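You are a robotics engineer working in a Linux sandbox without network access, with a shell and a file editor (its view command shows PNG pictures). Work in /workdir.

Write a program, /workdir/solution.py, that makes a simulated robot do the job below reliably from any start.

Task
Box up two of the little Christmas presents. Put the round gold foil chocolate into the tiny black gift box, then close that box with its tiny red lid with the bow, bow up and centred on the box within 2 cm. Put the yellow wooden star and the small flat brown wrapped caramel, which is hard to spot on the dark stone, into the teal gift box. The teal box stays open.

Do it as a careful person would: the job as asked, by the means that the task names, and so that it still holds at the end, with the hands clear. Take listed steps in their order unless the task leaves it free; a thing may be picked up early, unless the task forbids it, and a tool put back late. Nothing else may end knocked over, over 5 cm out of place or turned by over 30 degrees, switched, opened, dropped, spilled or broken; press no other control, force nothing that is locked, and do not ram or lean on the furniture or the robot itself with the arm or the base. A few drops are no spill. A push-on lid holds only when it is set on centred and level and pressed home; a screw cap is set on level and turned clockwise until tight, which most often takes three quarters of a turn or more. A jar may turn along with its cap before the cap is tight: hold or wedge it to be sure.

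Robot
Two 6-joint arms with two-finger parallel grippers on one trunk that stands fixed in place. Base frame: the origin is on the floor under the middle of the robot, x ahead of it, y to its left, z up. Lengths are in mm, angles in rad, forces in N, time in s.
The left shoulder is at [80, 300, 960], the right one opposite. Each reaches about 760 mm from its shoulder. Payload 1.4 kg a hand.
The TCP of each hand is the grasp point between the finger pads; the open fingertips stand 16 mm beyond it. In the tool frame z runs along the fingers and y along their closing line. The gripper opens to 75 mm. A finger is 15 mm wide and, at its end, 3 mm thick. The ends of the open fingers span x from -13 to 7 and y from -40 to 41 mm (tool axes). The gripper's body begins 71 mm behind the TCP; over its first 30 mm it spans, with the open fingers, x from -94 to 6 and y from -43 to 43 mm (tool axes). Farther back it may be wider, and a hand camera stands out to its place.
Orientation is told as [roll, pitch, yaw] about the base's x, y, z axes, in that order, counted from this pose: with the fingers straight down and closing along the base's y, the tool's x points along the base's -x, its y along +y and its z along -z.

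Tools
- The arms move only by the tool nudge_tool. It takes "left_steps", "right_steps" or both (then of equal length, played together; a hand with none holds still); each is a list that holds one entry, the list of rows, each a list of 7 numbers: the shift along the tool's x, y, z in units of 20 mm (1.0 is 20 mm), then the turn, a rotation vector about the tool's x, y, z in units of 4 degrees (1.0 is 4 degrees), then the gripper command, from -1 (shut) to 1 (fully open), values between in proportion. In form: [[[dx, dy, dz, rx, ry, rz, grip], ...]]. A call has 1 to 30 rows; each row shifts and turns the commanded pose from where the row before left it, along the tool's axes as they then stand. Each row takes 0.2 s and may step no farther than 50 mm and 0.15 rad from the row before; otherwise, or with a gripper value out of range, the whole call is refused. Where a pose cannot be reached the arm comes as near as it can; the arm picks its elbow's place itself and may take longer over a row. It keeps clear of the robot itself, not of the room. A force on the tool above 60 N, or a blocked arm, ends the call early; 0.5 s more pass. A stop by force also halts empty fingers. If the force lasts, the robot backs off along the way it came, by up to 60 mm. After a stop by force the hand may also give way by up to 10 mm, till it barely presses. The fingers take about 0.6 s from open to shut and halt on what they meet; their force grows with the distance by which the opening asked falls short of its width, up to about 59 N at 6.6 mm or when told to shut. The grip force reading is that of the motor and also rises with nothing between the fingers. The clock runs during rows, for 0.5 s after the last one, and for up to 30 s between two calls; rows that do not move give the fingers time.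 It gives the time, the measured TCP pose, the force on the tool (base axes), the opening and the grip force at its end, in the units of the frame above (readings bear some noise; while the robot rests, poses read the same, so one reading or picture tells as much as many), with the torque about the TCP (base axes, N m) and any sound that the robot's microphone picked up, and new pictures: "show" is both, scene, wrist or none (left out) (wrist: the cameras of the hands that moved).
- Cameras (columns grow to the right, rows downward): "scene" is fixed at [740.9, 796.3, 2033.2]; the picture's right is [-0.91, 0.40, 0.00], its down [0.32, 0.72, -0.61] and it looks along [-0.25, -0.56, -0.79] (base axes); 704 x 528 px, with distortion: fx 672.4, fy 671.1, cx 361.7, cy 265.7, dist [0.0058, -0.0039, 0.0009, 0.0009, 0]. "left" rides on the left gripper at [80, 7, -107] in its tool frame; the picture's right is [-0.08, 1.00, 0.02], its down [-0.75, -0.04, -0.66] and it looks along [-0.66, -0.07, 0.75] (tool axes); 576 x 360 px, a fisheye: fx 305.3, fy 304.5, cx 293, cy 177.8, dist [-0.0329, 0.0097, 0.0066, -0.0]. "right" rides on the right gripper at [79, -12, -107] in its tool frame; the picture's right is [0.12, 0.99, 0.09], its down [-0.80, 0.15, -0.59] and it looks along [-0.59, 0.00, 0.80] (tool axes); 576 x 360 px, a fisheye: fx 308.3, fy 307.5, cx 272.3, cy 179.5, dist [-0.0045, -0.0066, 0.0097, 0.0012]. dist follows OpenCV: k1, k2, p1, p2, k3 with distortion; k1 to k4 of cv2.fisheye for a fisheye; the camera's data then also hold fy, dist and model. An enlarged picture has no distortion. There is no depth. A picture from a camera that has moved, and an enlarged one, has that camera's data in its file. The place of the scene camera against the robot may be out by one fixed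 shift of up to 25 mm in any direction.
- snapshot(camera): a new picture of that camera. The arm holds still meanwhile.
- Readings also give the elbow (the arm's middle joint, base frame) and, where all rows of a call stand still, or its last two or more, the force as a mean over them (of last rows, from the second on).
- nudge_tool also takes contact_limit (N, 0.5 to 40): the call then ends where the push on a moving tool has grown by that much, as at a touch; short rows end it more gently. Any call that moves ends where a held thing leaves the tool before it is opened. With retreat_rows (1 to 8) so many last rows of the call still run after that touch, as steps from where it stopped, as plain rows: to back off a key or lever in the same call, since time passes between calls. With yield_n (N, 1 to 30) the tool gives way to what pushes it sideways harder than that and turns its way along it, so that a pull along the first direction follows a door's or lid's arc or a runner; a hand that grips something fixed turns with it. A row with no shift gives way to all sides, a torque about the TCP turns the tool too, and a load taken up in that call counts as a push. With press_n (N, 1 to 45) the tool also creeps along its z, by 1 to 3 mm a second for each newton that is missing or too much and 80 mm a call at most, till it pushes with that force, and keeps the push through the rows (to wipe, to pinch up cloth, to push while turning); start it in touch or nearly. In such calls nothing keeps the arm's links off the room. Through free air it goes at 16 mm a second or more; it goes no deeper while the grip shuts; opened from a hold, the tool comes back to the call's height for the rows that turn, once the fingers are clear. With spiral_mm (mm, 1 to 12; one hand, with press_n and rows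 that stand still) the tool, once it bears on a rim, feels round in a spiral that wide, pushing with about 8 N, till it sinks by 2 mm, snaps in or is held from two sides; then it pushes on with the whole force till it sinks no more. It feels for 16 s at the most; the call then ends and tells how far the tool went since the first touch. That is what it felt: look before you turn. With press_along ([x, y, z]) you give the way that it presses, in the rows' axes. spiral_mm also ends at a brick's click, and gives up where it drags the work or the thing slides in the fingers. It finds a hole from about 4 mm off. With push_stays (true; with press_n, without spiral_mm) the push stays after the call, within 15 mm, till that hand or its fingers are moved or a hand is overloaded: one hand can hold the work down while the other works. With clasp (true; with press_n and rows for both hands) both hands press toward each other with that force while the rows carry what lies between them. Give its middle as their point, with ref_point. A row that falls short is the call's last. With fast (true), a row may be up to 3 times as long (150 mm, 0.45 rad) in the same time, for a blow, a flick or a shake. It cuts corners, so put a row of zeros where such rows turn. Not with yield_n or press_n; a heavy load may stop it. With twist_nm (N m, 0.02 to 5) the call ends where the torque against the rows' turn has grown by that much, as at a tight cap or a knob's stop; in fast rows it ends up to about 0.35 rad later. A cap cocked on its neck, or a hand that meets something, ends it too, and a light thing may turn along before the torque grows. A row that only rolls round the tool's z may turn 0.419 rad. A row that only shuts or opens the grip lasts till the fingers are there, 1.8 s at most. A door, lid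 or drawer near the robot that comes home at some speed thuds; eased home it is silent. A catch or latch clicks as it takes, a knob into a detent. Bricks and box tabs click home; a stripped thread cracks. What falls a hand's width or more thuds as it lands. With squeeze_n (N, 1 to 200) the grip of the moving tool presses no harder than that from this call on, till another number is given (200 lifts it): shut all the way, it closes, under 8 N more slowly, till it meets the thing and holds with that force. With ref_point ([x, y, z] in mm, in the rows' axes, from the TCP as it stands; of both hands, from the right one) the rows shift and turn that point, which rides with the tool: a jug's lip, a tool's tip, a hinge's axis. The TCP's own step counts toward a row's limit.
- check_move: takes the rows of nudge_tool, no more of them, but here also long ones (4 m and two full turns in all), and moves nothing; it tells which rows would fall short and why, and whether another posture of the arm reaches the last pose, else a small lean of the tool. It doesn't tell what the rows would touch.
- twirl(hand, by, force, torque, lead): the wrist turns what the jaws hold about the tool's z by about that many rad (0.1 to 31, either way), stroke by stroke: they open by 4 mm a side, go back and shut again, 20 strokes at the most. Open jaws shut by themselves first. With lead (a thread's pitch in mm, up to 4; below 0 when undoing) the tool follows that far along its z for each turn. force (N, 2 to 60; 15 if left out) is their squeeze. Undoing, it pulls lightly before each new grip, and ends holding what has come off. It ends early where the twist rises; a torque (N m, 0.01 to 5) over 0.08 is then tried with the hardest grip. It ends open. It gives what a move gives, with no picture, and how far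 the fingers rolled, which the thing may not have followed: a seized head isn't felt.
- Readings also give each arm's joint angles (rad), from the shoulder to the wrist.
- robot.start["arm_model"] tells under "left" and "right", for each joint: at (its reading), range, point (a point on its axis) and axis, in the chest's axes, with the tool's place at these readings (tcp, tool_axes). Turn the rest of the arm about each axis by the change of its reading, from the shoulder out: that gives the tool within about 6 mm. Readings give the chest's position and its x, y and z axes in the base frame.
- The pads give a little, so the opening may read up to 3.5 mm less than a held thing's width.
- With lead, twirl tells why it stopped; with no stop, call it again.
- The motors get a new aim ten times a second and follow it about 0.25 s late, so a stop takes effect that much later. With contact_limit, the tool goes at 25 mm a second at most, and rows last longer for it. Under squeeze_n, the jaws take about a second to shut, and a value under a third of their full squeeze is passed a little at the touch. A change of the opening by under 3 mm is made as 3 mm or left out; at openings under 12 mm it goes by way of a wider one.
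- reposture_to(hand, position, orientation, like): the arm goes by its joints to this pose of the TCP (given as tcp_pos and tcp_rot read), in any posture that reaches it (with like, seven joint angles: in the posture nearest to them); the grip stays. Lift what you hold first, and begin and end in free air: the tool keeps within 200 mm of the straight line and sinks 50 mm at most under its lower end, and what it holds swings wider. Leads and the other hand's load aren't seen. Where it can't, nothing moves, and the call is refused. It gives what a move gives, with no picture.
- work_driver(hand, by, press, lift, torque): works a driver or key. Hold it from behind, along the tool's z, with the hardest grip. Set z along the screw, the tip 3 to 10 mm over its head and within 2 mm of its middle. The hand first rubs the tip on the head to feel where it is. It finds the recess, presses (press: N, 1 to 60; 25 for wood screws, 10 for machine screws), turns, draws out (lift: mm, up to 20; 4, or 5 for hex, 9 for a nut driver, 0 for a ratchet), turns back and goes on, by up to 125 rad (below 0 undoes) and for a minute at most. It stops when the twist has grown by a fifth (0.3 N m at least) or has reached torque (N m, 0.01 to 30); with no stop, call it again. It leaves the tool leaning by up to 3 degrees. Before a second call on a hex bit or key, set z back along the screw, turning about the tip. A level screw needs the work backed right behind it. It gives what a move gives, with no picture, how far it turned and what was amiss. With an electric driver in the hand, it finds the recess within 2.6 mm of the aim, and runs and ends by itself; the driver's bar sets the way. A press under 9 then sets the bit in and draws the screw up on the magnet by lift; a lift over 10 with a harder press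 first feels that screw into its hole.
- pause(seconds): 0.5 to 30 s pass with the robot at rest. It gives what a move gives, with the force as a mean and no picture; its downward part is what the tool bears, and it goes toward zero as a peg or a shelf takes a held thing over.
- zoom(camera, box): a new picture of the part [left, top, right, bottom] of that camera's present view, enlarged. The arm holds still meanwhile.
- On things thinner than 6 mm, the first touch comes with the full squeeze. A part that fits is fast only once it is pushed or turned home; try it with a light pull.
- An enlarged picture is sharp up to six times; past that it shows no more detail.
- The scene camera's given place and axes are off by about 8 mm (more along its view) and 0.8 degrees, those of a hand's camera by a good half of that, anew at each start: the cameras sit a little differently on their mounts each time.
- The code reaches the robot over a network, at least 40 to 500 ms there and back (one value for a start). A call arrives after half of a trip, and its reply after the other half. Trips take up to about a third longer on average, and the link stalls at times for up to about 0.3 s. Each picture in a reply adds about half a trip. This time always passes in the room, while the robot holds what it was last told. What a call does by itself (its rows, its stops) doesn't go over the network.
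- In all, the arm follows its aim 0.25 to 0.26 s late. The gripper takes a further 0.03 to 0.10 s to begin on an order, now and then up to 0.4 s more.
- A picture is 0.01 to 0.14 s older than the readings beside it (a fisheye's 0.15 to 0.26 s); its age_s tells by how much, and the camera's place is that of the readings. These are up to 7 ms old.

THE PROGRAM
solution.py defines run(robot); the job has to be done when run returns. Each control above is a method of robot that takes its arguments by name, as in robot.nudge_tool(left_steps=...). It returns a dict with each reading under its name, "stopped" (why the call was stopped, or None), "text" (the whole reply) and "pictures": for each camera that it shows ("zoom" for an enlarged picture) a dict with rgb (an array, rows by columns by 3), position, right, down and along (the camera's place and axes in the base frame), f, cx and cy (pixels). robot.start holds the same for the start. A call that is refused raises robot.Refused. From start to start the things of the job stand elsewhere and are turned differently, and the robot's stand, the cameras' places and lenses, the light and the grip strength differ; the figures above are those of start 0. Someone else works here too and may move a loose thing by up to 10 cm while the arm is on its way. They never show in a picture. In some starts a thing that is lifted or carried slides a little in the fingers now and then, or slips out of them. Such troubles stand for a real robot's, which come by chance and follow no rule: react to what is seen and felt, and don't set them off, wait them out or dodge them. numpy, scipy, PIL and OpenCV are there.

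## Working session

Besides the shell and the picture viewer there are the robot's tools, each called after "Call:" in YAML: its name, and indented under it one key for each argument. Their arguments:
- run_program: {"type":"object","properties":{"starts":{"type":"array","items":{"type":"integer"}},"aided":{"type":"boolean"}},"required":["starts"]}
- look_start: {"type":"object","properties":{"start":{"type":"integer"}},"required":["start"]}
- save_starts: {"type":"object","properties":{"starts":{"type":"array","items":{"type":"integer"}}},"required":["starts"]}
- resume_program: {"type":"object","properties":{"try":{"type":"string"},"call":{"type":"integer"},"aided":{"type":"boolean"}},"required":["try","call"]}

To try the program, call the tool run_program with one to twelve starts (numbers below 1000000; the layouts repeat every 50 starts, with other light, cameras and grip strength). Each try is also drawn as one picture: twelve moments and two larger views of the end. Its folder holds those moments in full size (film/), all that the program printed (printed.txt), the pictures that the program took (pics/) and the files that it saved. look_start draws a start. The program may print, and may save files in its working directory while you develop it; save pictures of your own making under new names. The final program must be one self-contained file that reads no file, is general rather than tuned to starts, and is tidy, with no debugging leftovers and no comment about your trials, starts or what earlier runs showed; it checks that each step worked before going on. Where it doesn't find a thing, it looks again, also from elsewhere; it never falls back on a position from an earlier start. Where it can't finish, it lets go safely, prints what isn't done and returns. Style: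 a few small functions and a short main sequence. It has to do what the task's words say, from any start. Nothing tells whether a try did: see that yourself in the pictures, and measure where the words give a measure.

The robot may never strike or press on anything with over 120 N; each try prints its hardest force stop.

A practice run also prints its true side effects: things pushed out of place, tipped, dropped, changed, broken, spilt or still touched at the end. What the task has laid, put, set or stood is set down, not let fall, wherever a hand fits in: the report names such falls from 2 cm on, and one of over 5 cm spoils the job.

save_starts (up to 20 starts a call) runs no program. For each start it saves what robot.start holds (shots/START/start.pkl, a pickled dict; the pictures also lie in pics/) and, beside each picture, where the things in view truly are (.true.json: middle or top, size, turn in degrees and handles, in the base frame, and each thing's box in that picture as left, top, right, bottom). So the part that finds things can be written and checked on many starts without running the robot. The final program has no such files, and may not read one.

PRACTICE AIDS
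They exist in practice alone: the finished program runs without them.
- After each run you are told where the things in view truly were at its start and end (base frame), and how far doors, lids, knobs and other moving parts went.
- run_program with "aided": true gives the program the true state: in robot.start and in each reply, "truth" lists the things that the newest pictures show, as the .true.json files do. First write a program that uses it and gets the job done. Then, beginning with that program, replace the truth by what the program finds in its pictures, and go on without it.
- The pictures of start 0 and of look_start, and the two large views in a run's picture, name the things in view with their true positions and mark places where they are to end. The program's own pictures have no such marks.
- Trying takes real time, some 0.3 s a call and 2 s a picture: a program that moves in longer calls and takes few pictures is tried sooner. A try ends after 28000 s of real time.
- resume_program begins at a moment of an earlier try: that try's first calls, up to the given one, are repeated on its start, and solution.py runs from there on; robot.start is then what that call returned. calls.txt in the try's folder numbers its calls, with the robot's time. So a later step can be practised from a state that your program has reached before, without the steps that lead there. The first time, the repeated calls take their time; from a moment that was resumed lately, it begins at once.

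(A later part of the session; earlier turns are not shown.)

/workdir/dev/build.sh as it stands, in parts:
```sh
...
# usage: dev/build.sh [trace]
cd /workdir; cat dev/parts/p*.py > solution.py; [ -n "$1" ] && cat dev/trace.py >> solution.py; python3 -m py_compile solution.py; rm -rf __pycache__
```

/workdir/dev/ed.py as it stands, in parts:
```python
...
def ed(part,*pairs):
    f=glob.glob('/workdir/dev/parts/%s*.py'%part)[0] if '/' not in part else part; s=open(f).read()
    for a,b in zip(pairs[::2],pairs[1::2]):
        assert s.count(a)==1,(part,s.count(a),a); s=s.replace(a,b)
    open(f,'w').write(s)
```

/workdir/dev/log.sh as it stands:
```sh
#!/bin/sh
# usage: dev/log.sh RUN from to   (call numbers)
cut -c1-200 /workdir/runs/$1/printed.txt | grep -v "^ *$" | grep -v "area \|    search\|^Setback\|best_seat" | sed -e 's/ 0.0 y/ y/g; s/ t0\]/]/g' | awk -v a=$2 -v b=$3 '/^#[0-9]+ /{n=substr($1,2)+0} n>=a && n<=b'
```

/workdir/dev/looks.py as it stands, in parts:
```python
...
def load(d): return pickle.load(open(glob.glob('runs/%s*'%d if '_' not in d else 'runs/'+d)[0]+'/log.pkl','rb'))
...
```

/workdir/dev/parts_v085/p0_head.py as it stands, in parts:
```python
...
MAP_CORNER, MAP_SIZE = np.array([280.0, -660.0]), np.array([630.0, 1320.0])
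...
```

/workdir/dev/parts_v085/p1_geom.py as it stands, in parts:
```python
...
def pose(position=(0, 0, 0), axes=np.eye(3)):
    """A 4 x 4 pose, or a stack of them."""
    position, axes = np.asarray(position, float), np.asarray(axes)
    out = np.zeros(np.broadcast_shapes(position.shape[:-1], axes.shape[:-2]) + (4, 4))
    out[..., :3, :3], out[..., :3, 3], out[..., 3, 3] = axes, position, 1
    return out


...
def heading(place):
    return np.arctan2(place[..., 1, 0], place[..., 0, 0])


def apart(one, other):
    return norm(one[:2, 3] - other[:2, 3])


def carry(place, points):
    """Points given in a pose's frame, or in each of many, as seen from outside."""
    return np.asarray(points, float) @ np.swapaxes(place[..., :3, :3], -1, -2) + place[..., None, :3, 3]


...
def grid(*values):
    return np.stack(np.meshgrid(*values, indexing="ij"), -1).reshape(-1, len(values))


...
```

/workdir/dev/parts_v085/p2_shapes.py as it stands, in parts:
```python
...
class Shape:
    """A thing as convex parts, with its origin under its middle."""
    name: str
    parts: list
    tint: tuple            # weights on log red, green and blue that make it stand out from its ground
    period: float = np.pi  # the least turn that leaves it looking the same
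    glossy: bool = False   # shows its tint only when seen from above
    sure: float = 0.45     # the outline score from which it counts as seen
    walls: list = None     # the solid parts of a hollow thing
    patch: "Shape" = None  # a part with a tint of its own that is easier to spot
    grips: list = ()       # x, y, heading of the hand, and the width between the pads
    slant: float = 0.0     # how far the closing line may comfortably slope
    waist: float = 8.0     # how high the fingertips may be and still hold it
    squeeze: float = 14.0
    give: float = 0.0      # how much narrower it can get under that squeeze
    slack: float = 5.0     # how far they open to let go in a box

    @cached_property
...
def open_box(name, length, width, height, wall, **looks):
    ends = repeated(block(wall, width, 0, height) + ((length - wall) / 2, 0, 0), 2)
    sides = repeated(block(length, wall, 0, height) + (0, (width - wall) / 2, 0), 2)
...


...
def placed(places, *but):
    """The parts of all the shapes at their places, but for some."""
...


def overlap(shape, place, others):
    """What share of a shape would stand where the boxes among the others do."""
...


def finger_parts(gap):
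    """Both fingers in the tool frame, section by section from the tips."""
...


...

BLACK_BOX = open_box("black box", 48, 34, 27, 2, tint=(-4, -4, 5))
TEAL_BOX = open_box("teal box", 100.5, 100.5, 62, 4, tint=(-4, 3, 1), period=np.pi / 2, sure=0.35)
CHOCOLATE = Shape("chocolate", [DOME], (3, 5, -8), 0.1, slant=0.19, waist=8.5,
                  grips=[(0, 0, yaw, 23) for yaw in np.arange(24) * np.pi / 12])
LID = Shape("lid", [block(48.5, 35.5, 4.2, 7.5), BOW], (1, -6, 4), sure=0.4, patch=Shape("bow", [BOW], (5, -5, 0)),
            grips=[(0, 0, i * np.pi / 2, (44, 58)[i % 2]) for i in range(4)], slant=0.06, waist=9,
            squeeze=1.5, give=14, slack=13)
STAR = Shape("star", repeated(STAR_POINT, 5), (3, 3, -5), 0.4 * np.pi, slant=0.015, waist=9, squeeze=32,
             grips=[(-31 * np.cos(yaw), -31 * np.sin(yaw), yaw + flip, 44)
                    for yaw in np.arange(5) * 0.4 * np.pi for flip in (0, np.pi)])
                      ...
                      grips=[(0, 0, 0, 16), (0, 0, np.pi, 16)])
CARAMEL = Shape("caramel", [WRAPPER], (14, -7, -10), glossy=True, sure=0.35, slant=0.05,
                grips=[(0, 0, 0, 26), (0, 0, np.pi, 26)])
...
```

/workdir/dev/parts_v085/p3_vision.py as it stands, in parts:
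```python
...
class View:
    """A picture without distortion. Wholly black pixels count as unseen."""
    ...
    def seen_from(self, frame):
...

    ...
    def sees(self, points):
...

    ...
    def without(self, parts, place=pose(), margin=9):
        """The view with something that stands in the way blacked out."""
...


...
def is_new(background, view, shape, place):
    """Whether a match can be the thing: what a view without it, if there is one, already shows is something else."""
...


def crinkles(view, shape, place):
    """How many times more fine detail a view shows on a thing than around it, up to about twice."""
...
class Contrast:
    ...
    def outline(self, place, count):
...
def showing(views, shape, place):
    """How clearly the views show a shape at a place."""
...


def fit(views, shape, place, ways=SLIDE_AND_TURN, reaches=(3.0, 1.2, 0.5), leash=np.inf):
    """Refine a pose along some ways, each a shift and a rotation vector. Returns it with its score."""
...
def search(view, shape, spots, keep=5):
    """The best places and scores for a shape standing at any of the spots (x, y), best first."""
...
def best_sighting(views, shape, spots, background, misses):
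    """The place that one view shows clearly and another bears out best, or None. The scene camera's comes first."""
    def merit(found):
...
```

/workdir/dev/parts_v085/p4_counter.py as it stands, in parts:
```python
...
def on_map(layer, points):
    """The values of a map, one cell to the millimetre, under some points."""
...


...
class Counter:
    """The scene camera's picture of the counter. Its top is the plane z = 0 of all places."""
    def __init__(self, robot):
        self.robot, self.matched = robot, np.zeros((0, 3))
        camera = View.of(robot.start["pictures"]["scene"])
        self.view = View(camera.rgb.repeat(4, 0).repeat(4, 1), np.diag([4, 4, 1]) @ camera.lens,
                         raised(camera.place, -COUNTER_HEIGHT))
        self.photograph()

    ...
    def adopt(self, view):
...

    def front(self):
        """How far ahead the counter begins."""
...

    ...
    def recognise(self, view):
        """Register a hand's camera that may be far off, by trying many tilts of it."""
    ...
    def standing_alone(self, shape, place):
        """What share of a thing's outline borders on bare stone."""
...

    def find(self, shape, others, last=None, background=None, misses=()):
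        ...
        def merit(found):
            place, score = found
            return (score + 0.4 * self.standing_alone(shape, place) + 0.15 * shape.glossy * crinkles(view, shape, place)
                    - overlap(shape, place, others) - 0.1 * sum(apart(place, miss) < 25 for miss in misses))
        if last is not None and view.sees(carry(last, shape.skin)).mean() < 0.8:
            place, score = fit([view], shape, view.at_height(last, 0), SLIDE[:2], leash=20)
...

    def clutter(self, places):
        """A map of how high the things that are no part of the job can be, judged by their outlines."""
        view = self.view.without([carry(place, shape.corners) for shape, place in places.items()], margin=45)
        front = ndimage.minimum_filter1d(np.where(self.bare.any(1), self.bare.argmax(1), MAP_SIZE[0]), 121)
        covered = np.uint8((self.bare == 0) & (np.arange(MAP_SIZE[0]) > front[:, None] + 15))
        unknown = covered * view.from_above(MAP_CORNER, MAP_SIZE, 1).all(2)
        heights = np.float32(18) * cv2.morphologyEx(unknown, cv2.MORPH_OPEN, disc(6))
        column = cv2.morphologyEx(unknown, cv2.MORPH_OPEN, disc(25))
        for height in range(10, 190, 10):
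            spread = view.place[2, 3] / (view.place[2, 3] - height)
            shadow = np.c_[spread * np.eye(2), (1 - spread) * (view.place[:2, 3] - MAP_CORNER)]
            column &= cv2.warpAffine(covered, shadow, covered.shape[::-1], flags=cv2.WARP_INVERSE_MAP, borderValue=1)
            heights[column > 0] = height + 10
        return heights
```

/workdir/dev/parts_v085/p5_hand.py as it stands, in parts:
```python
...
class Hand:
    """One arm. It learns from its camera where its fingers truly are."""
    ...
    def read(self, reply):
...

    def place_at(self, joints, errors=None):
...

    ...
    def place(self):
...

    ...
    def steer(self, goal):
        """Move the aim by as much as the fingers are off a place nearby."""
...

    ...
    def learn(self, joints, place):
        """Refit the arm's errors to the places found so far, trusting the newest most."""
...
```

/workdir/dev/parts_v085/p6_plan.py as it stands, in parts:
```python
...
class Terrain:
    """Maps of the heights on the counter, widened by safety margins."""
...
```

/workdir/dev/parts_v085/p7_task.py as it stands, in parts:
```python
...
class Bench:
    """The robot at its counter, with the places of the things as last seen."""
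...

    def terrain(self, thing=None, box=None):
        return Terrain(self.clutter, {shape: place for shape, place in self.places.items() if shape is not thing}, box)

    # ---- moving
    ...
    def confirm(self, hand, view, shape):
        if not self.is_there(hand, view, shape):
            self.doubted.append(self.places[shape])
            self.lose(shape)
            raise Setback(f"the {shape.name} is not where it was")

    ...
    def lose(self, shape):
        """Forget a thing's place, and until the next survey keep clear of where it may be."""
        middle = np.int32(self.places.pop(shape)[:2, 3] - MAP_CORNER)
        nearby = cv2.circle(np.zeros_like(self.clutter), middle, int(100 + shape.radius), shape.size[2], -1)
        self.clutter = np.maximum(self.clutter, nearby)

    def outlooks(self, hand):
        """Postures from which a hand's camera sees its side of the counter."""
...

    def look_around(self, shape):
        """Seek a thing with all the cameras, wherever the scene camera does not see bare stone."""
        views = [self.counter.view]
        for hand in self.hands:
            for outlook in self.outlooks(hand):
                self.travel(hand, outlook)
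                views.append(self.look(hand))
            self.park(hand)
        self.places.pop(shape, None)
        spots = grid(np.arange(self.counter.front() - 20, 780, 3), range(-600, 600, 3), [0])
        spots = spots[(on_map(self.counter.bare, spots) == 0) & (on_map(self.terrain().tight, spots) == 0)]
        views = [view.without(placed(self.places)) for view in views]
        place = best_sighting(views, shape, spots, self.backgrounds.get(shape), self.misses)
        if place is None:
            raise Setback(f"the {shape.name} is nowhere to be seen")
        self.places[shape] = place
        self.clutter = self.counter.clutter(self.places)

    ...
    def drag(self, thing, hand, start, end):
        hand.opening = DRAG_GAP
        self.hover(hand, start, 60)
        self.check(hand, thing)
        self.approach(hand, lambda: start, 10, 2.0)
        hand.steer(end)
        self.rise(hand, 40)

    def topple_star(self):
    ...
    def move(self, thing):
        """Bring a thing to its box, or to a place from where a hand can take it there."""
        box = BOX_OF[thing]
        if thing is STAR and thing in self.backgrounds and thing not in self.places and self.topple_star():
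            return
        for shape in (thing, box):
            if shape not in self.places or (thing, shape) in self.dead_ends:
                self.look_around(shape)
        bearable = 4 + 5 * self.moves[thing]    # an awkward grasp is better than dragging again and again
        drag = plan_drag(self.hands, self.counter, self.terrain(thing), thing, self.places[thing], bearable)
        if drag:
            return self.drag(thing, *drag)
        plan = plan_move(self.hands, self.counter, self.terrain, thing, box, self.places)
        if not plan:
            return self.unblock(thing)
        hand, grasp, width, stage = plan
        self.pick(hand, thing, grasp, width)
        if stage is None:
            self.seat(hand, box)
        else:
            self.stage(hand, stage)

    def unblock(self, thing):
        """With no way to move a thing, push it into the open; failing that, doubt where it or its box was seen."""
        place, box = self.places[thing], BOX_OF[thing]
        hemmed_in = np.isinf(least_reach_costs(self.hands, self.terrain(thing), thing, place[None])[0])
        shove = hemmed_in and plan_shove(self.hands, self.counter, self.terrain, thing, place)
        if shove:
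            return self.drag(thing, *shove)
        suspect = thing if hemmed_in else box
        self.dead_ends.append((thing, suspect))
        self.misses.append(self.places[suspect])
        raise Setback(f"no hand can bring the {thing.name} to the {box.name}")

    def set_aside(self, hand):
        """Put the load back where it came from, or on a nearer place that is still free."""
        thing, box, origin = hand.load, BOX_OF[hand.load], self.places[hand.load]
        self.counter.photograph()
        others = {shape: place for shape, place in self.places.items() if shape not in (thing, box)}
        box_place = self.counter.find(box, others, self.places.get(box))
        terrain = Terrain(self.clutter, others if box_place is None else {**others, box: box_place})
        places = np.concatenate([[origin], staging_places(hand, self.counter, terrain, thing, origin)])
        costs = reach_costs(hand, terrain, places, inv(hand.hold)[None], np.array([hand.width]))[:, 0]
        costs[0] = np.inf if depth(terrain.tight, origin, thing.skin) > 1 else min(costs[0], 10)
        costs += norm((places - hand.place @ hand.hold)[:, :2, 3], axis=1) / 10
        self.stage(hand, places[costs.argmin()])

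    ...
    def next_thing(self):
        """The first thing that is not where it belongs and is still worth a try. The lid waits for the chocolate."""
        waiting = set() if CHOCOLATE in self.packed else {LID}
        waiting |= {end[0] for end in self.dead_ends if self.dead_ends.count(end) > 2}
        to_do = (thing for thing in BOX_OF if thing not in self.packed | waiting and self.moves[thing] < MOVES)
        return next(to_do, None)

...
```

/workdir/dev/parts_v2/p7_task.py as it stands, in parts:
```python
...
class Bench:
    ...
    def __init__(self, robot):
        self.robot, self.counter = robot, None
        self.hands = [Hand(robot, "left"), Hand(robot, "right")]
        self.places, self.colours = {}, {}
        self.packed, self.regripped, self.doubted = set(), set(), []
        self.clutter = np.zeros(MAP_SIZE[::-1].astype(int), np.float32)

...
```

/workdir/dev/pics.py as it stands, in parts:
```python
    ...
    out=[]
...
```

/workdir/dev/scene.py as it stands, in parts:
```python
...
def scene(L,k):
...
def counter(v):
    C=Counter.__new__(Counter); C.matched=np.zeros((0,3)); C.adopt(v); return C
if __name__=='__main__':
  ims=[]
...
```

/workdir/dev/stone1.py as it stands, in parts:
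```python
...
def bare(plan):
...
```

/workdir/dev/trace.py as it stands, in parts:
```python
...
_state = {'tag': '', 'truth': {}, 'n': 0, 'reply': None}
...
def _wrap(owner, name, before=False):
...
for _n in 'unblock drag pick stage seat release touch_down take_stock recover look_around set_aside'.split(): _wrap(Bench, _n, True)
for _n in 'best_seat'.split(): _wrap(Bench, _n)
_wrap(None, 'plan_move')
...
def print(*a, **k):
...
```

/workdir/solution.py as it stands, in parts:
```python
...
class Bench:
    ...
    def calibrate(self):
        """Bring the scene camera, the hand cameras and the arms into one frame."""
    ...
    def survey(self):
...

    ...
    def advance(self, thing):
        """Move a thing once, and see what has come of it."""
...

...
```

```bash
cd /workdir && mkdir -p dev/ar && cat > dev/around4.py <<'E'
# candidates of best_sighting with their features, on the calibration shots of traced runs -> dev/ar/RUN.pkl
import sys,glob,builtins,time,pickle; sys.path.insert(0,'dev')
from scene import *
from multiprocessing import Pool
def setup(r):
    L=load(r); v,P=scene(L,0); C=counter(v); views=[v]; pts=[]
    T={BY[n]:p for n,p in pickle.load(open('dev/set/%s.pkl'%r.split('start')[1],'rb'))['true'].items()}
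    moved=[s.name for s in P if apart(P[s],T[s])>25]
    for s in T: P.setdefault(s,T[s])
    for l in L['looks'][10:16]:
        g=View(cv2.imdecode(l['jpg'],1),l['lens'],l['eye']).without(finger_parts(l['gap']))
        fix=C.recognise(g.seen_from(l['place'])); views.append((l,g,fix))
        if fix: pts.append(fix[1])
    H={}
    for name in ('left','right'):
        h=H[name]=Hand.__new__(Hand); h.side=1 if name=='left' else -1; h.base=pose((60,300*h.side,50)); h.errors=np.zeros(9); h.fixes=[]
    for l,g,fix in views[1:]:
        if fix: H[l['hand']].learn(l['joints'],fix[0].place@inv(g.place))
    C.matched=np.vstack(pts); C.adopt(v)
    return C,P,moved,[v]+[fix[0] if fix else g.seen_from(H[l['hand']].place_at(l['joints'])) for l,g,fix in views[1:]]
def one(r):
    cv2.setNumThreads(1); t0=time.time(); C,P,moved,all_views=setup(r); R={}
    for shape in (STAR, LID, BLACK_BOX, CHOCOLATE, CARAMEL):
        if shape.name in moved: continue
        t=P[shape]; Q={s:p for s,p in P.items() if s is not shape}
        spots = grid(np.arange(C.front() - 20, 780, 3), range(-600, 600, 3), [0])
        spots = spots[(on_map(C.bare, spots) == 0) & (on_map(Terrain(np.zeros(C.bare.shape,np.float32),Q).tight, spots) == 0)]
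        views=[w.without(placed(Q)) for w in all_views]; out=[]
        for i,w in enumerate(views):
            for p,s in search(w,shape,spots[w.sees(spots),:2]):
                if s<shape.sure: continue
                ot=[fit([u],shape,p,reaches=(3.0,1.2),leash=15)[1] if u is not w and u.sees(p[None,:3,3])[0] else np.nan for u in views]
                out.append(dict(i=i,p=p,s=s,ot=np.array(ot),d=apart(p,t),cr=crinkles(w,shape,p),alone=C.standing_alone(shape,p),vis=[u.sees(carry(p,shape.skin)).mean() for u in views],ov=overlap(shape,p,Q)))
        R[shape.name]=dict(c=out,t=t,vis=[u.sees(carry(t,shape.skin)).mean() for u in views])
    pickle.dump(R,open('dev/ar/%s.pkl'%r,'wb')); return r,moved,int(time.time()-t0)
def safe(r):
    try: return one(r)
    except Exception as e: return r,repr(e)
if __name__=='__main__':
    best={}
    for f in sorted(glob.glob('runs/0[5-9]*/log.pkl')):
        r=f.split('/')[1]
        if int(r[:3]) not in (66,68,72,81,82,84) and os.path.exists('dev/set/%s.pkl'%r.split('start')[1]): best[int(r.split('start')[1])%50]=r
    print(sorted(best),flush=True)
    for s in Pool(2).imap(safe,[r for r in best.values() if not os.path.exists('dev/ar/%s.pkl'%r)]): print(s,flush=True)
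E
OMP_NUM_THREADS=1 OPENBLAS_NUM_THREADS=1 python3 dev/around4.py
```

```text
[0, 1, 2, 3, 4, 5, 6, 7, 9, 10, 11, 12, 13, 14, 15, 16, 17, 18, 19, 20, 21, 22, 23, 24, 26, 27, 28, 29, 30, 31, 36, 37, 38, 39, 40, 41, 42, 43, 44, 45, 46, 47, 48, 49]
('075_start379', [], 26)
('070_start237', [], 19)
('073_start301', [], 30)
('075_start362', [], 28)
('075_start377', [], 14)
('075_start354', [], 18)
('069_start238', [], 24)
('074_start118', [], 14)
('070_start136', [], 29)
('070_start150', [], 18)
('075_start352', [], 34)
('075_start367', [], 17)
('070_start239', [], 27)
('071_start322', [], 14)
('074_start330', [], 21)
('070_start281', [], 14)
('071_start264', [], 20)
('075_start369', [], 15)
('071_start276', [], 15)
('073_start303', [], 27)
('073_start305', [], 16)
('073_start307', [], 17)
('074_start310', [], 29)
('073_start311', ['teal box'], 16)
('073_start313', [], 17)
('073_start316', [], 20)
('073_start320', [], 27)
('074_start323', [], 17)
('073_start328', [], 16)
('075_start356', [], 21)
('075_start359', [], 21)
('075_start365', [], 19)
('075_start371', [], 18)
('075_start374', [], 39)
('080_start90', ['teal box'], 28)
('083_start95', [], 19)
('080_start96', [], 28)
('080_start91', [], 18)
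('080_start92', [], 19)
('080_start93', [], 18)
('080_start94', [], 44)
('080_start97', [], 21)
('080_start98', [], 18)
('080_start99', [], 18)
```

```bash
cd /workdir && cat > dev/around5.py <<'E'
import sys,glob,pickle; sys.path.insert(0,'dev')
from scene import *
D={f[7:-4]:pickle.load(open(f,'rb')) for f in sorted(glob.glob('dev/ar/*.pkl'))}
def old(shape,c,ot): return c['s']+.5*max(ot[np.isfinite(ot)],default=0)+.3*shape.glossy*c['cr']
def evaluate(merit,verbose=True):
  for shape in (STAR, LID, BLACK_BOX, CHOCOLATE, CARAMEL):
    for hidden in (0,1):
        bad=[];n=0;ms=[]
        for r,R in D.items():
            if shape.name not in R: continue
            n+=1; L=[]
            for c in R[shape.name]['c']:
                ot=c['ot'].copy()
                if c['s']<shape.sure+.05: continue
                if hidden and c['d']<50:
                    if c['i']==0: continue
                    ot[0]=np.nan
                L.append((merit(shape,c,ot),c))
            tol=25 if shape.glossy else 15
            g=max([m for m,c in L if c['d']<tol],default=0); b=max([(m,c) for m,c in L if c['d']>=tol],default=(0,None),key=lambda x:x[0]); ms.append(g-b[0])
            if g<=b[0]: bad.append('%s:%.2f/%.2f'%(r.split('start')[1],g,b[0])+('v%d,d%.0f'%(b[1]['i'],b[1]['d']) if b[1] else ''))
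        print(shape.name,'hidden' if hidden else 'visible',n-len(bad),'of',n,'margin q10 %.2f'%np.percentile(ms,10),*bad*verbose)
if __name__=='__main__': evaluate(old)
E
python3 dev/around5.py
```

```text
star visible 44 of 44 margin q10 1.09
star hidden 42 of 44 margin q10 0.74 238:0.00/0.00 93:0.00/0.00
lid visible 44 of 44 margin q10 0.79
lid hidden 43 of 44 margin q10 0.60 371:0.00/0.00
black box visible 44 of 44 margin q10 0.41
black box hidden 42 of 44 margin q10 0.27 90:0.00/0.60v2,d122 98:0.00/0.00
chocolate visible 43 of 44 margin q10 0.26 303:0.96/0.99v3,d343
chocolate hidden 37 of 44 margin q10 -0.06 238:1.07/1.07v0,d368 239:0.00/0.71v4,d247 303:0.84/0.99v3,d343 328:0.78/0.88v4,d251 354:0.80/0.86v4,d322 377:0.65/0.69v4,d387 90:0.00/0.54v0,d421
caramel visible 42 of 44 margin q10 0.04 303:1.50/1.62v2,d280 98:1.27/1.42v3,d623
caramel hidden 31 of 44 margin q10 -1.29 239:1.05/1.19v4,d500 281:0.00/1.45v3,d587 264:0.00/1.12v1,d465 301:0.00/1.24v0,d223 303:1.50/1.62v2,d280 305:1.25/1.26v0,d440 307:1.36/1.43v5,d485 313:1.24/1.32v2,d307 367:0.00/1.42v2,d400 371:0.00/1.30v2,d405 379:0.00/1.42v5,d533 98:0.00/1.42v3,d623 95:0.00/1.25v5,d635
```

```bash
cd /workdir && cat > /tmp/t.py <<'E'
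import sys; sys.path.insert(0,'dev')
from around5 import *
np.set_printoptions(precision=2,suppress=True,linewidth=200)
for s,rs in (('chocolate',['303','238','328','354','377']),('caramel',['303','98','305','307','313'])):
  for r,R in D.items():
    if r.split('start')[1] in rs:
        print(s,r,R[s]['t'][:2,3].round(),np.array(R[s]['vis']))
        C=sorted(R[s]['c'],key=lambda c:-old(BY[s],c,c['ot']))
        for c in [c for c in C if c['d']<20][:2]+[c for c in C if c['d']>=20][:2]: print('  ','OK ' if c['d']<20 else 'bad',c['i'],c['p'][:2,3].round(),'%.2f'%c['s'],c['ot'],'cr %.1f al %.1f'%(c['cr'],c['alone']))
E
python3 /tmp/t.py
```

```text
chocolate 069_start238 [ 462. -137.] [1.   0.   0.   0.52 0.   1.   0.  ]
   OK  5 [ 461. -138.] 0.79 [0.76  nan  nan 0.55  nan  nan  nan] cr 2.2 al 1.0
   OK  0 [ 462. -137.] 0.76 [ nan  nan  nan 0.55  nan 0.79  nan] cr 2.2 al 1.0
   bad 0 [761.  77.] 0.75 [ nan  nan 0.4  0.65  nan  nan 0.39] cr 2.2 al 0.0
   bad 3 [763.  77.] 0.65 [0.75  nan 0.39  nan  nan  nan 0.39] cr 1.1 al 0.0
chocolate 073_start303 [ 496. -216.] [1. 0. 0. 1. 0. 1. 0.]
   OK  0 [ 496. -216.] 0.64 [ nan  nan  nan 0.45  nan 0.63  nan] cr 2.2 al 1.0
   OK  0 [ 496. -216.] 0.64 [ nan  nan  nan 0.44  nan 0.63  nan] cr 2.2 al 1.0
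   bad 3 [772. -11.] 0.70 [0.42  nan 0.57  nan  nan 0.22 0.38] cr 0.5 al 0.0
   bad 3 [773. -11.] 0.70 [0.4   nan 0.57  nan  nan 0.22 0.38] cr 0.5 al 0.0
chocolate 073_start328 [ 537. -211.] [1.   0.   0.   1.   0.   0.27 0.  ]
   OK  0 [ 537. -211.] 0.84 [ nan  nan  nan 0.78  nan  nan  nan] cr 2.2 al 1.0
   OK  0 [ 537. -211.] 0.83 [ nan  nan  nan 0.77  nan  nan  nan] cr 2.2 al 1.0
   bad 4 [ 775. -290.] 0.66 [0.15  nan  nan 0.16  nan 0.45  nan] cr 1.4 al 0.0
   bad 4 [ 775. -290.] 0.67 [0.15  nan  nan 0.13  nan 0.43  nan] cr 1.5 al 0.0
chocolate 075_start354 [ 377. -204.] [1.   0.   0.   1.   0.   0.05 0.  ]
   OK  0 [ 377. -204.] 0.83 [nan nan nan 0.8 nan nan nan] cr 2.2 al 0.9
   OK  3 [ 377. -203.] 0.80 [0.84  nan  nan  nan  nan  nan  nan] cr 2.2 al 0.8
   bad 4 [ 663. -354.] 0.69 [0.27  nan  nan 0.06  nan 0.35  nan] cr 1.1 al 0.0
   bad 5 [ 661. -370.] 0.72 [0.22  nan  nan 0.09 0.27  nan  nan] cr 1.3 al 0.0
chocolate 075_start377 [567. -35.] [1. 0. 0. 1. 0. 0. 0.]
   OK  0 [567. -36.] 0.73 [ nan  nan  nan 0.65  nan  nan  nan] cr 2.2 al 1.0
   OK  0 [566. -35.] 0.73 [ nan  nan  nan 0.65  nan  nan  nan] cr 2.2 al 1.0
   bad 4 [ 772. -363.] 0.51 [0.12  nan  nan  nan  nan 0.35  nan] cr 1.1 al 0.0
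   bad 5 [ 773. -372.] 0.55 [0.12  nan  nan  nan 0.18  nan  nan] cr 1.2 al 0.0
caramel 073_start303 [487. -81.] [1.   0.   0.   1.   0.   0.76 1.  ]
   OK  3 [485. -84.] 0.54 [0.51  nan  nan  nan  nan 0.61 0.21] cr 2.2 al 0.8
   OK  5 [487. -82.] 0.56 [0.47  nan  nan 0.55  nan  nan 0.25] cr 2.2 al 0.8
   bad 2 [762. -29.] 0.64 [0.41  nan  nan 0.6   nan 0.77 0.63] cr 2.0 al 0.3
   bad 3 [763. -23.] 0.63 [0.33  nan 0.51  nan  nan 0.75 0.57] cr 1.7 al 0.2
caramel 073_start305 [478.  40.] [1. 0. 0. 1. 0. 0. 1.]
   OK  3 [475.  48.] 0.45 [0.43  nan  nan  nan  nan  nan 0.28] cr 2.2 al 0.9
   bad 0 [ 778. -282.] 0.51 [ nan  nan  nan 0.17 0.02 0.03  nan] cr 2.2 al 0.0
   bad 5 [ 766. -334.] 0.59 [0.    nan  nan 0.11  nan  nan  nan] cr 2.0 al 0.1
caramel 073_start307 [503. 189.] [1.   0.   0.91 0.   0.   0.   0.76]
   OK  0 [503. 189.] 0.70 [ nan  nan 0.27  nan  nan  nan 0.61] cr 2.2 al 1.0
   OK  0 [504. 189.] 0.68 [ nan  nan 0.29  nan  nan  nan 0.63] cr 2.2 al 1.0
   bad 5 [ 751. -228.] 0.55 [0.03  nan  nan 0.08 0.43  nan  nan] cr 2.2 al 0.0
   bad 4 [ 540. -581.] 0.72 [nan nan nan nan nan nan nan] cr 2.2 al 0.0
caramel 073_start313 [525. -71.] [1.   0.   0.02 1.   0.   0.21 0.64]
   OK  0 [524. -73.] 0.71 [ nan  nan  nan 0.5   nan  nan 0.22] cr 2.2 al 1.0
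   OK  3 [522. -68.] 0.47 [0.72  nan  nan  nan  nan  nan 0.22] cr 2.2 al 0.8
   bad 2 [ 757. -272.] 0.64 [0.09  nan  nan 0.53 0.18 0.17  nan] cr 1.4 al 0.1
   bad 4 [ 776. -511.] 0.49 [0.03  nan  nan 0.34  nan  nan  nan] cr 2.2 al 0.0
caramel 080_start98 [443.  10.] [0.96 0.   0.   1.   0.   0.   1.  ]
   OK  0 [446.  23.] 0.45 [ nan  nan  nan 0.46  nan  nan 0.14] cr 2.0 al 0.6
   bad 3 [ 717. -549.] 0.62 [0.29  nan  nan  nan  nan  nan  nan] cr 2.2 al 0.0
   bad 3 [ 717. -548.] 0.61 [0.27  nan  nan  nan  nan  nan  nan] cr 2.2 al 0.0
```

```bash
cd /workdir && cat > /tmp/t.py <<'E'
import sys; sys.path.insert(0,'dev')
from around5 import *
for r,R in D.items():
    S=pickle.load(open('dev/set/%s.pkl'%r.split('start')[1],'rb')); v=View(cv2.imdecode(S['jpg'],1),S['lens'],S['place'])
    for s in R:
        for c in R[s]['c']: c['hid']=max(0,v.sees(carry(c['p'],BY[s].skin)).mean()-c['vis'][0])
for w,h in ((.4,.4),(.4,0.2)):
    print('==',w,h); evaluate(lambda s,c,ot: old(s,c,ot)+(h if np.isnan(ot[0]) and c['i'] and c['d']<50 else w*c['alone']+h*c['hid'])-c['ov'])
E
python3 /tmp/t.py
```

```text
== 0.4 0.4
star visible 44 of 44 margin q10 1.28
star hidden 42 of 44 margin q10 1.14 238:0.00/0.00 93:0.00/0.00
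lid visible 44 of 44 margin q10 1.11
lid hidden 43 of 44 margin q10 1.00 371:0.00/0.00
black box visible 44 of 44 margin q10 0.63
black box hidden 42 of 44 margin q10 0.54 90:0.00/0.63v2,d122 98:0.00/0.00
chocolate visible 44 of 44 margin q10 0.51
chocolate hidden 42 of 44 margin q10 0.34 239:0.00/0.92v4,d247 90:0.00/0.82v0,d421
caramel visible 44 of 44 margin q10 0.36
caramel hidden 36 of 44 margin q10 -1.42 281:0.00/1.45v3,d587 264:0.00/1.42v6,d32 301:0.00/1.31v0,d223 367:0.00/1.57v2,d400 371:0.00/1.42v2,d405 379:0.00/1.42v5,d533 98:0.00/1.42v3,d623 95:0.00/1.33v0,d268
== 0.4 0.2
star visible 44 of 44 margin q10 1.28
star hidden 42 of 44 margin q10 0.94 238:0.00/0.00 93:0.00/0.00
lid visible 44 of 44 margin q10 1.11
lid hidden 43 of 44 margin q10 0.80 371:0.00/0.00
black box visible 44 of 44 margin q10 0.63
black box hidden 42 of 44 margin q10 0.39 90:0.00/0.58v2,d122 98:0.00/0.00
chocolate visible 44 of 44 margin q10 0.51
chocolate hidden 42 of 44 margin q10 0.14 239:0.00/0.92v4,d247 90:0.00/0.79v0,d421
caramel visible 44 of 44 margin q10 0.38
caramel hidden 35 of 44 margin q10 -1.37 281:0.00/1.45v3,d587 264:0.00/1.22v6,d32 301:0.00/1.22v0,d223 303:1.70/1.72v2,d280 367:0.00/1.57v2,d400 371:0.00/1.42v2,d405 379:0.00/1.42v5,d533 98:0.00/1.42v3,d623 95:0.00/1.25v5,d635
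```

```bash
cd /workdir && cat >> /tmp/t.py <<'E'
print('== crinkles .15'); evaluate(lambda s,c,ot: old(s,c,ot)-.15*s.glossy*c['cr']+(.4 if np.isnan(ot[0]) and c['i'] and c['d']<50 else .4*c['alone']+.4*c['hid'])-c['ov'])
E
python3 /tmp/t.py | tail -3; cat dev/ed.py; grep -n "misses" dev/parts/*.py | cut -c1-170
```

```text
chocolate hidden 42 of 44 margin q10 0.34 239:0.00/0.92v4,d247 90:0.00/0.82v0,d421
caramel visible 44 of 44 margin q10 0.35
caramel hidden 36 of 44 margin q10 -1.09 281:0.00/1.12v3,d587 264:0.00/1.14v6,d32 301:0.00/0.98v0,d223 367:0.00/1.29v2,d400 371:0.00/1.09v2,d405 379:0.00/1.12v5,d533 98:0.00/1.09v3,d623 95:0.00/1.00v0,d268
import glob
def ed(part,*pairs):
    f=glob.glob('/workdir/dev/parts/%s*.py'%part)[0] if '/' not in part else part; s=open(f).read()
    for a,b in zip(pairs[::2],pairs[1::2]):
        assert s.count(a)==1,(part,s.count(a),a); s=s.replace(a,b)
    open(f,'w').write(s)
dev/parts/p3_vision.py:195:def best_sighting(views, shape, spots, background, misses):
dev/parts/p3_vision.py:202:                - 0.1 * sum(apart(place, miss) < 25 for miss in misses))
dev/parts/p4_counter.py:167:    def find(self, shape, others, last=None, background=None, misses=()):
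dev/parts/p4_counter.py:177:                    - overlap(shape, place, others) - 0.1 * sum(apart(place, miss) < 25 for miss in misses))
dev/parts/p7_task.py:11:        self.packed, self.regripped, self.doubted, self.misses = set(), set(), [], []
dev/parts/p7_task.py:215:        place = self.counter.find(shape, self.places, expected, self.backgrounds.get(shape), self.misses)
dev/parts/p7_task.py:267:        place = best_sighting(views, shape, spots, self.backgrounds.get(shape), self.misses)
dev/parts/p7_task.py:291:            self.misses.append(place)
dev/parts/p7_task.py:395:        self.misses.append(self.places[suspect])
```

```bash
cd /workdir && python3 - <<'E'
import sys; sys.path.insert(0,'dev')
from ed import ed
s=open('dev/parts/p3_vision.py').read()
i=s.index('def best_sighting'); print(repr(s[-120:]))
open('dev/parts/p3_vision.py','w').write(s[:i])
ed('p2','''    sure: float = 0.45     # the outline score from which it counts as seen
''','''    sure: float = 0.45     # the outline score from which it counts as seen
    clear: float = 0.7     # the score and plausibility from which one camera's word for it is enough
''',
'open_box("black box", 48, 34, 27, 2, tint=(-4, -4, 5))','open_box("black box", 48, 34, 27, 2, tint=(-4, -4, 5), clear=0.88)',
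'(3, 5, -8), 0.1, slant=0.19','(3, 5, -8), 0.1, clear=0.88, slant=0.19',
'glossy=True, sure=0.35, slant=0.05','glossy=True, sure=0.35, clear=1.1, slant=0.05')
ed('p4','''        self.robot, self.matched = robot, np.zeros((0, 3))
''','''        self.robot, self.matched = robot, np.zeros((0, 3))
        self.misses = []    # places at which a hand has come up empty
''',
'''    def find(self, shape, others, last=None, background=None, misses=()):
        """The likeliest place of a thing on the counter, away from the others, or None.

        Out of sight, it stays at its last place. Each miss, where the fingers felt nothing, counts against a place.
        """
''','''    def misses_at(self, place):
        return sum(apart(place, miss) < 25 for miss in self.misses)

    def plausibility(self, view, shape, place, others):
        """What speaks for a thing's place besides its outline."""
        return (0.4 * self.standing_alone(shape, place) + 0.15 * shape.glossy * crinkles(view, shape, place)
                - overlap(shape, place, others) - 0.1 * self.misses_at(place))

    def shows_clearly(self, shape, place, others):
        view = self.view.without(placed(others), margin=3)
        return showing([view], shape, place) + self.plausibility(view, shape, place, others) > shape.clear

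    def find(self, shape, others, last=None, background=None):
        """The likeliest place of a thing on the counter, or None. Hidden by the others, it stays at its last place."""
''',
'''            return (score + 0.4 * self.standing_alone(shape, place) + 0.15 * shape.glossy * crinkles(view, shape, place)
                    - overlap(shape, place, others) - 0.1 * sum(apart(place, miss) < 25 for miss in misses))
''','''            return score + self.plausibility(view, shape, place, others)
''',
'''    def clutter(self, places):
''','''    def best_sighting(self, views, shape, spots, others, background):
        """The place that this view or one of the hands' shows clearly and another bears out best, or None."""
        views = [view.without(placed(others)) for view in (self.view, *views)]

        def merit(found):
            view, place, score = found
            skin = carry(place, shape.skin)
            hidden = np.mean(self.view.sees(skin) > views[0].sees(skin))
            support = [fit([other], shape, place, reaches=(3.0, 1.2), leash=15)[1]
                       for other in views if other is not view and other.sees(place[None, :3, 3])[0]]
            return score + 0.5 * max(support, default=0) + 0.4 * hidden + self.plausibility(view, shape, place, others)
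        seen = [(view, place, score) for view in views
                for place, score in search(view, shape, spots[view.sees(spots), :2])
                if score > shape.sure + 0.05 and is_new(background, views[0], shape, place)]
        return max(seen, key=merit)[1] if seen else None

    def clutter(self, places):
''')
ed('p7','''        self.packed, self.regripped, self.doubted, self.misses = set(), set(), [], []
''','''        self.packed, self.regripped, self.doubted = set(), set(), []
''',
'''    def terrain(self, thing=None, box=None):
        return Terrain(self.clutter, {shape: place for shape, place in self.places.items() if shape is not thing}, box)
''','''    def others(self, *shapes):
        return {shape: place for shape, place in self.places.items() if shape not in shapes}

    def terrain(self, thing=None, box=None):
        return Terrain(self.clutter, self.others(thing), box)
''',
'self.backgrounds.get(shape), self.misses)\n        if place is None and tracked','self.backgrounds.get(shape))\n        if place is None and tracked',
'''    def look_around(self, shape):
        """Seek a thing with all the cameras, wherever the scene camera does not see bare stone."""
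        views = [self.counter.view]
''','''    def is_certain(self, shape):
        """Whether the survey's place for a thing can be trusted, or may be a look-alike's while it is hidden."""
        if shape not in self.places or self.counter.misses_at(self.places[shape]):
            return False
        return shape in self.backgrounds or self.counter.shows_clearly(shape, self.places[shape], self.others(shape))

    def look_around(self, shape):
        """Seek a thing with all the cameras, wherever the scene camera does not see bare stone."""
        views = []
''',
'''        views = [view.without(placed(self.places)) for view in views]
        place = best_sighting(views, shape, spots, self.backgrounds.get(shape), self.misses)
''','''        place = self.counter.best_sighting(views, shape, spots, self.places, self.backgrounds.get(shape))
''',
'''            self.misses.append(place)
''','''            self.counter.misses.append(self.lose(thing))
''',
'''            self.doubted.append(self.places[shape])
            self.lose(shape)
''','''            self.doubted.append(self.lose(shape))
''',
'''        """Forget a thing's place, and until the next survey keep clear of where it may be."""
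        middle = np.int32(self.places.pop(shape)[:2, 3] - MAP_CORNER)
''','''        """Forget a thing's place and return it. Until the next survey, keep clear of where the thing may be."""
        place = self.places.pop(shape)
        middle = np.int32(place[:2, 3] - MAP_CORNER)
''',
'''        self.clutter = np.maximum(self.clutter, nearby)
''','''        self.clutter = np.maximum(self.clutter, nearby)
        return place
''',
'''        hand.steer(end)
''','''        hand.steer(end)
        self.counter.misses.append(self.lose(thing))    # what still shows there has not come along
''',
'self.misses.append(self.places[suspect])','self.counter.misses.append(self.places[suspect])',
'''            if shape not in self.places or (thing, shape) in self.dead_ends:
''','''            if not self.is_certain(shape):
''',
'''        others = {shape: place for shape, place in self.places.items() if shape not in (thing, box)}
''','''        others = self.others(thing, box)
''')
# dead ends need no suspect any more
ed('p7','''        suspect = thing if hemmed_in else box
        self.dead_ends.append((thing, suspect))
        self.counter.misses.append(self.places[suspect])
''','''        self.dead_ends.append(thing)
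        self.counter.misses.append(place if hemmed_in else self.places[box])
''','{end[0] for end in self.dead_ends if self.dead_ends.count(end) > 2}','{thing for thing in self.dead_ends if self.dead_ends.count(thing) > 2}')
ed('dev/trace.py',"for _n in 'best_seat'.split(): _wrap(Bench, _n)","for _n in 'best_seat is_certain'.split(): _wrap(Bench, _n)\n_wrap(Counter, 'best_sighting')\n_la = Bench.look_around\ndef _lar(b, s): _state['backs'] = _state.get('backs', '') + '#%d AROUND %s; ' % (_state['n'], s.name); _la(b, s)\nBench.look_around = _lar")
E
dev/build.sh t; awk 'length>120' dev/parts/*.py; tail -c 200 dev/parts/p3_vision.py | cat -A | tail -4; grep -n "Setback: the caramel\|^2[0-1][0-9] " runs/086_start4709/calls.txt | tr '\n' ';'
```

```text
'hape.sure + 0.05 and is_new(background, views[0], shape, place)]\n    return max(seen, key=merit)[1] if seen else None\n\n\n'
    rough.sort(key=lambda found: -found[1])$
    return sorted((fit([view], shape, place) for place, _ in rough[:keep]), key=lambda found: -found[1])$
$
$
200:200 305.9 s zoom;201:201 307.8 s nudge_tool;202:202 310.8 s nudge_tool;203:203 312.6 s nudge_tool;204:204 312.7 s zoom;205:205 316.9 s nudge_tool;206:206 318.9 s nudge_tool;207:207 319.0 s zoom;208:208 325.6 s nudge_tool;209:209 326.4 s reposture_to;210:210 326.5 s zoom;211:211 326.7 s zoom;212:212 326.9 s zoom;213:213 327.0 s zoom;214:214 327.2 s zoom;215:215 327.4 s zoom;216:216 327.6 s zoom;217:217 327.7 s zoom;218:218 327.9 s zoom;219:219 328.1 s zoom;
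```

```bash
cd /workdir; cat > dev/hres2.py <<'E'
# resume harness without a log: only the caramel is left to do
import glob
src=''.join(open(f).read() for f in sorted(glob.glob('dev/parts/p*')))
h='''

def run(robot):
    class R:
        def __getattr__(s,n): return getattr(robot,n)
    r=R(); r.start={**robot.pause(seconds=0.5),'pictures':robot.snapshot(camera='scene')['pictures']}
    bench = Bench(r); bench.calibrate()
    bench.colours={STAR:np.array([0.35,-1.3]),CHOCOLATE:np.array([0.5,-1.])}
    bench.packed={STAR,CHOCOLATE}; bench.moves={CHOCOLATE:9,LID:9,STAR:9,CARAMEL:2}
    bench.survey()
    for thing in iter(bench.next_thing, None):
        bench.advance(thing)
    print('packed',[t.name for t in bench.packed])
'''
open('solution.py','w').write(src+h+open('dev/trace.py').read())
E
python3 dev/hres2.py
```

```text
(no output)
```

Call:
resume_program:
  try: "086_start4709"
  call: 209

```text
start 4709: the program ran to its end; ended at 827 s after 293 calls; force stops 0; side effects: none; picture: runs/087_start4709/film.png
truly, at the start (base frame, mm): foil chocolate middle [530.0, -28.0, 925.0], turned -8.0 degrees; small gift box middle [525.0, -146.0, 930.0], turned 61.0 degrees; lid with a bow middle [615.0, -416.0, 926.0], turned 40.0 degrees; wooden star middle [638.0, 358.0, 924.0], turned -129.0 degrees; gift box middle [606.0, 216.0, 947.0], turned 13.0 degrees; wrapped caramel middle [514.0, 62.0, 926.0], turned 105.0 degrees; front packing tape middle [758.0, -312.0, 1001.0], turned -89.0 degrees; mug middle [760.0, 285.0, 966.0], turned -129.0 degrees; box lid middle [590.0, -685.0, 937.0], turned -97.0 degrees; marker pen middle [811.0, -112.0, 925.0], turned -99.0 degrees
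truly, at the end (base frame, mm): foil chocolate middle [526.0, -145.0, 929.0], turned -46.0 degrees; small gift box middle [525.0, -146.0, 930.0], turned 61.0 degrees; lid with a bow middle [525.0, -146.0, 953.0], turned 62.0 degrees; wooden star middle [550.0, 246.0, 928.0], turned -116.0 degrees; gift box middle [549.0, 249.0, 947.0], turned 17.0 degrees; wrapped caramel middle [553.0, 248.0, 946.0], turned 82.0 degrees
truly, parts that move: top kitchen chest drawer slides from 0 (shut) to 585 (open) mm: 0 at the start, 0 to 0 on the way, 0 at the end; second kitchen chest drawer slides from 0 (shut) to 585 (open) mm: 0 at the start, 0 to 0 on the way, 0 at the end; filter tap handle turns from 0 (shut) to 90 (open) degrees: -0 at the start, -0 to -0 on the way, -0 at the end
                                                                                                                                                                                                                                                                                                                                                                                                                                                                                                                                                                                                                                                                                                                                                                                                                                                                                                                                                                                                                                                                                                                                                                                                                                                                                                                                                                                                                                                                                                                                                                                                                                                                      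                                                                                                                                                                                                                                                                                                                                                                                                                                                                                                                                                                                                                                                                                                                    #58 AROUND teal box; #102 AROUND teal box; #143 the caramel has left the fingers; #155 AROUND teal box; #190 the caramel is creeping out of the fingers; #227 AROUND teal box;  real 609 s cpu 113 mb 302
```

```bash
cd /workdir && dev/log.sh 087_start4709 40 400 | grep -v "look[0-9]" | cut -c1-190
```

```text
#48 take_stock .
  stock teal box[539.8 238.8 y12] star*[539.8 238.8 y12] lid*[530.4 -154.5 27.0 y65] black box[538.1 -152.5 y76] chocolate*[538.1 -152.5 y76] caramel[521.2 159.0 y7 
    is_certain . caramel -> True
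    is_certain . teal box -> False
#58 look_around . teal box
    best_sighting . (. . . . .) teal box . . None -> [540.1 240.0 y15]
    plan_move (left right) . . caramel teal box . -> None
#76 unblock . caramel
#76 drag . caramel right [489.6 164.0 33.4 y-71 t55] [585.4 123.4 33.4 y-71 t55]
    confirm caramel 0.889 wrist 0.31
#84 touch_down . right [489.6 164.0 33.4 y-71 t55]
#92 take_stock .
  stock teal box[549.8 244.4 y18] star*[539.8 238.8 y12] lid*[530.4 -154.7 27.0 y66] black box[538.1 -152.5 y76] chocolate*[538.1 -152.5 y76] caramel[565.6 121.9 y28
    is_certain . caramel -> True
    is_certain . teal box -> False
#102 look_around . teal box
    best_sighting . (. . . . .) teal box . . None -> [558.8 253.9 y90]
    plan_move (left right) . . caramel teal box . -> (left [-6.0 0.0 19.8 y180 t35] 26 None)
#120 pick . left caramel [-6.0 0.0 19.8 y180 t35] 26
    confirm caramel 0.789 wrist 0.22
    confirm caramel 0.751 wrist 0.23
#129 touch_down . left [560.3 119.1 19.8 y-152 t35]
    grip 0.0 -> gap 23.6 force 8.7 [560.2 119.4 19.0 y-152 t35]
#140 seat . left teal box
SETBACK #143 the caramel has left the fingers
#143 recover .
#145 take_stock .
  stock teal box[549.6 244.8 y108] star*[539.8 238.8 y12] lid*[530.3 -154.7 27.0 y65] black box[538.1 -152.5 y76] chocolate*[538.1 -152.5 y76] caramel[558.6 149.4 y3
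    is_certain . caramel -> True
    is_certain . teal box -> False
#155 look_around . teal box
    best_sighting . (. . . . .) teal box . . None -> [552.2 252.1 y26]
    plan_move (left right) . . caramel teal box . -> (left [-5.1 0.0 20.2 y180 t28] 26 None)
#173 pick . left caramel [-5.1 0.0 20.2 y180 t28] 26
    confirm caramel 0.721 wrist 0.02
    confirm caramel 0.588 wrist 0.05
#182 touch_down . left [554.3 146.6 20.2 y-147 t28]
    grip 0.0 -> gap 26.3 force 8.7 [555.8 146.7 21.8 y-147 t28]
SETBACK #190 the caramel is creeping out of the fingers
#190 recover .
#190 set_aside . left
#200 stage . left [558.6 149.4 y33]
#206 touch_down . left [554.5 146.9 19.3 y-146 t28]
#210 release . left 15 45
    grip 41.3 -> gap 41.4 force 0.1 [555.7 146.7 19.5 y-147 t28]
    grip 56.4 -> gap 56.4 force 0.0 [556.3 146.7 47.9 y-145 t31]
#217 take_stock .
  stock teal box[549.6 244.8 y18] star*[539.8 238.8 y12] lid*[530.9 -155.0 27.0 y63] black box[538.1 -152.5 y76] chocolate*[538.1 -152.5 y76] caramel[559.8 150.2 y38
    is_certain . caramel -> True
    is_certain . teal box -> False
#227 look_around . teal box
    best_sighting . (. . . . .) teal box . . None -> [552.7 253.1 y27]
    plan_move (left right) . . caramel teal box . -> (left [-6.0 0.0 19.8 y180 t35] 26 None)
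#245 pick . left caramel [-6.0 0.0 19.8 y180 t35] 26
    confirm caramel 0.709 wrist 0.01
    confirm caramel 0.637 wrist -0.01
#254 touch_down . left [555.1 146.5 19.8 y-142 t35]
    grip 0.0 -> gap 28.1 force 13.1 [554.6 145.8 19.3 y-142 t35]
#262 seat . left teal box
    confirm teal box 0.856 wrist 0.23
    confirm teal box () wrist 0.71
#275 touch_down . left [543.1 247.9 41.6 y153 t35]
#279 release . left 5 79.8
    grip 32.6 -> gap 32.6 force 0.0 [543.6 247.8 42.2 y153 t35]
#283 take_stock .
  stock teal box[549.6 244.7 y18] star*[539.8 238.8 y12] lid*[530.6 -154.9 27.0 y65] black box[538.1 -152.5 y76] chocolate*[538.1 -152.5 y76] caramel*[549.9 244.3 y-
packed ['lid', 'chocolate', 'star', 'caramel']
```

```bash
cd /workdir; cat > dev/around6.py <<'E'
# accuracy of Counter.best_sighting, and which true places count as clear
import sys; sys.path.insert(0,'dev')
from around4 import *
def one(r):
    cv2.setNumThreads(1); f='/tmp/su_%s.pkl'%r
    if not os.path.exists(f):
        C,P,moved,V=setup(r); pickle.dump((C.matched,{s.name:p for s,p in P.items()},moved,[(v.rgb,v.lens,v.place) for v in V]),open(f,'wb'))
    m,P,moved,V=pickle.load(open(f,'rb')); V=[View(*v) for v in V]; P={BY[n]:p for n,p in P.items()}
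    C=Counter.__new__(Counter); C.matched=m; C.misses=[]; C.adopt(V[0]); R={}
    for shape in (TEAL_BOX,STAR, LID, BLACK_BOX, CHOCOLATE, CARAMEL):
        if shape.name in moved: continue
        t=P[shape]; Q={s:p for s,p in P.items() if s is not shape}
        spots = grid(np.arange(C.front() - 20, 780, 3), range(-600, 600, 3), [0])
        spots = spots[(on_map(C.bare, spots) == 0) & (on_map(Terrain(np.zeros(C.bare.shape,np.float32),Q).tight, spots) == 0)]
        p=C.best_sighting(V[1:],shape,spots,Q,None)
        e=inv(t)@p if p is not None else pose((999,999,0))
        R[shape.name]=(*e[:2,3],np.degrees((heading(e)+shape.period/2)%shape.period-shape.period/2),C.shows_clearly(shape,t,Q))
    return r.split('start')[1],R
if __name__=='__main__':
    D=dict(Pool(2).map(one,[f[7:-4] for f in sorted(glob.glob('dev/ar/*.pkl'))],1))
    for s in BY:
        E={r:R[s] for r,R in D.items() if s in R}
        print(s,'unclear:',[r for r in E if not E[r][3]],'off:',*['%s:%.0f,%.0f,%.0f°'%(r,*e[:3]) for r,e in E.items() if np.hypot(*e[:2])>4 or abs(e[2])>6])
E
time OMP_NUM_THREADS=1 OPENBLAS_NUM_THREADS=1 python3 dev/around6.py
```

```text
Still running in the background as job /tmp/bash_jobs.1000/c3871e0490ea (pid 8128).
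```

```bash
cat /tmp/bash_jobs.1000/c3871e0490ea/stdout /tmp/bash_jobs.1000/c3871e0490ea/stderr
```

```text
chocolate unclear: [] off:
black box unclear: ['239', '98', '95'] off: 136:-2,2,6° 301:-2,4,1° 311:-1,-4,3° 354:-1,-1,-6° 362:-1,-2,-9° 93:1,3,-11° 95:-6,-7,-75°
lid unclear: [] off: 239:1,0,-6° 322:1,6,-0° 90:1,-5,-12° 94:-2,0,13°
star unclear: ['310', '93'] off:
caramel unclear: [] off: 237:5,1,-1° 303:-1,2,-7° 305:9,-1,-10° 320:2,0,8° 362:0,-3,-11° 365:6,0,-1° 91:-4,-0,1° 92:1,-6,5° 98:12,-5,-20°
teal box unclear: [] off: 313:3,-2,1°

real	10m39.839s
user	20m36.430s
sys	0m8.195s
```

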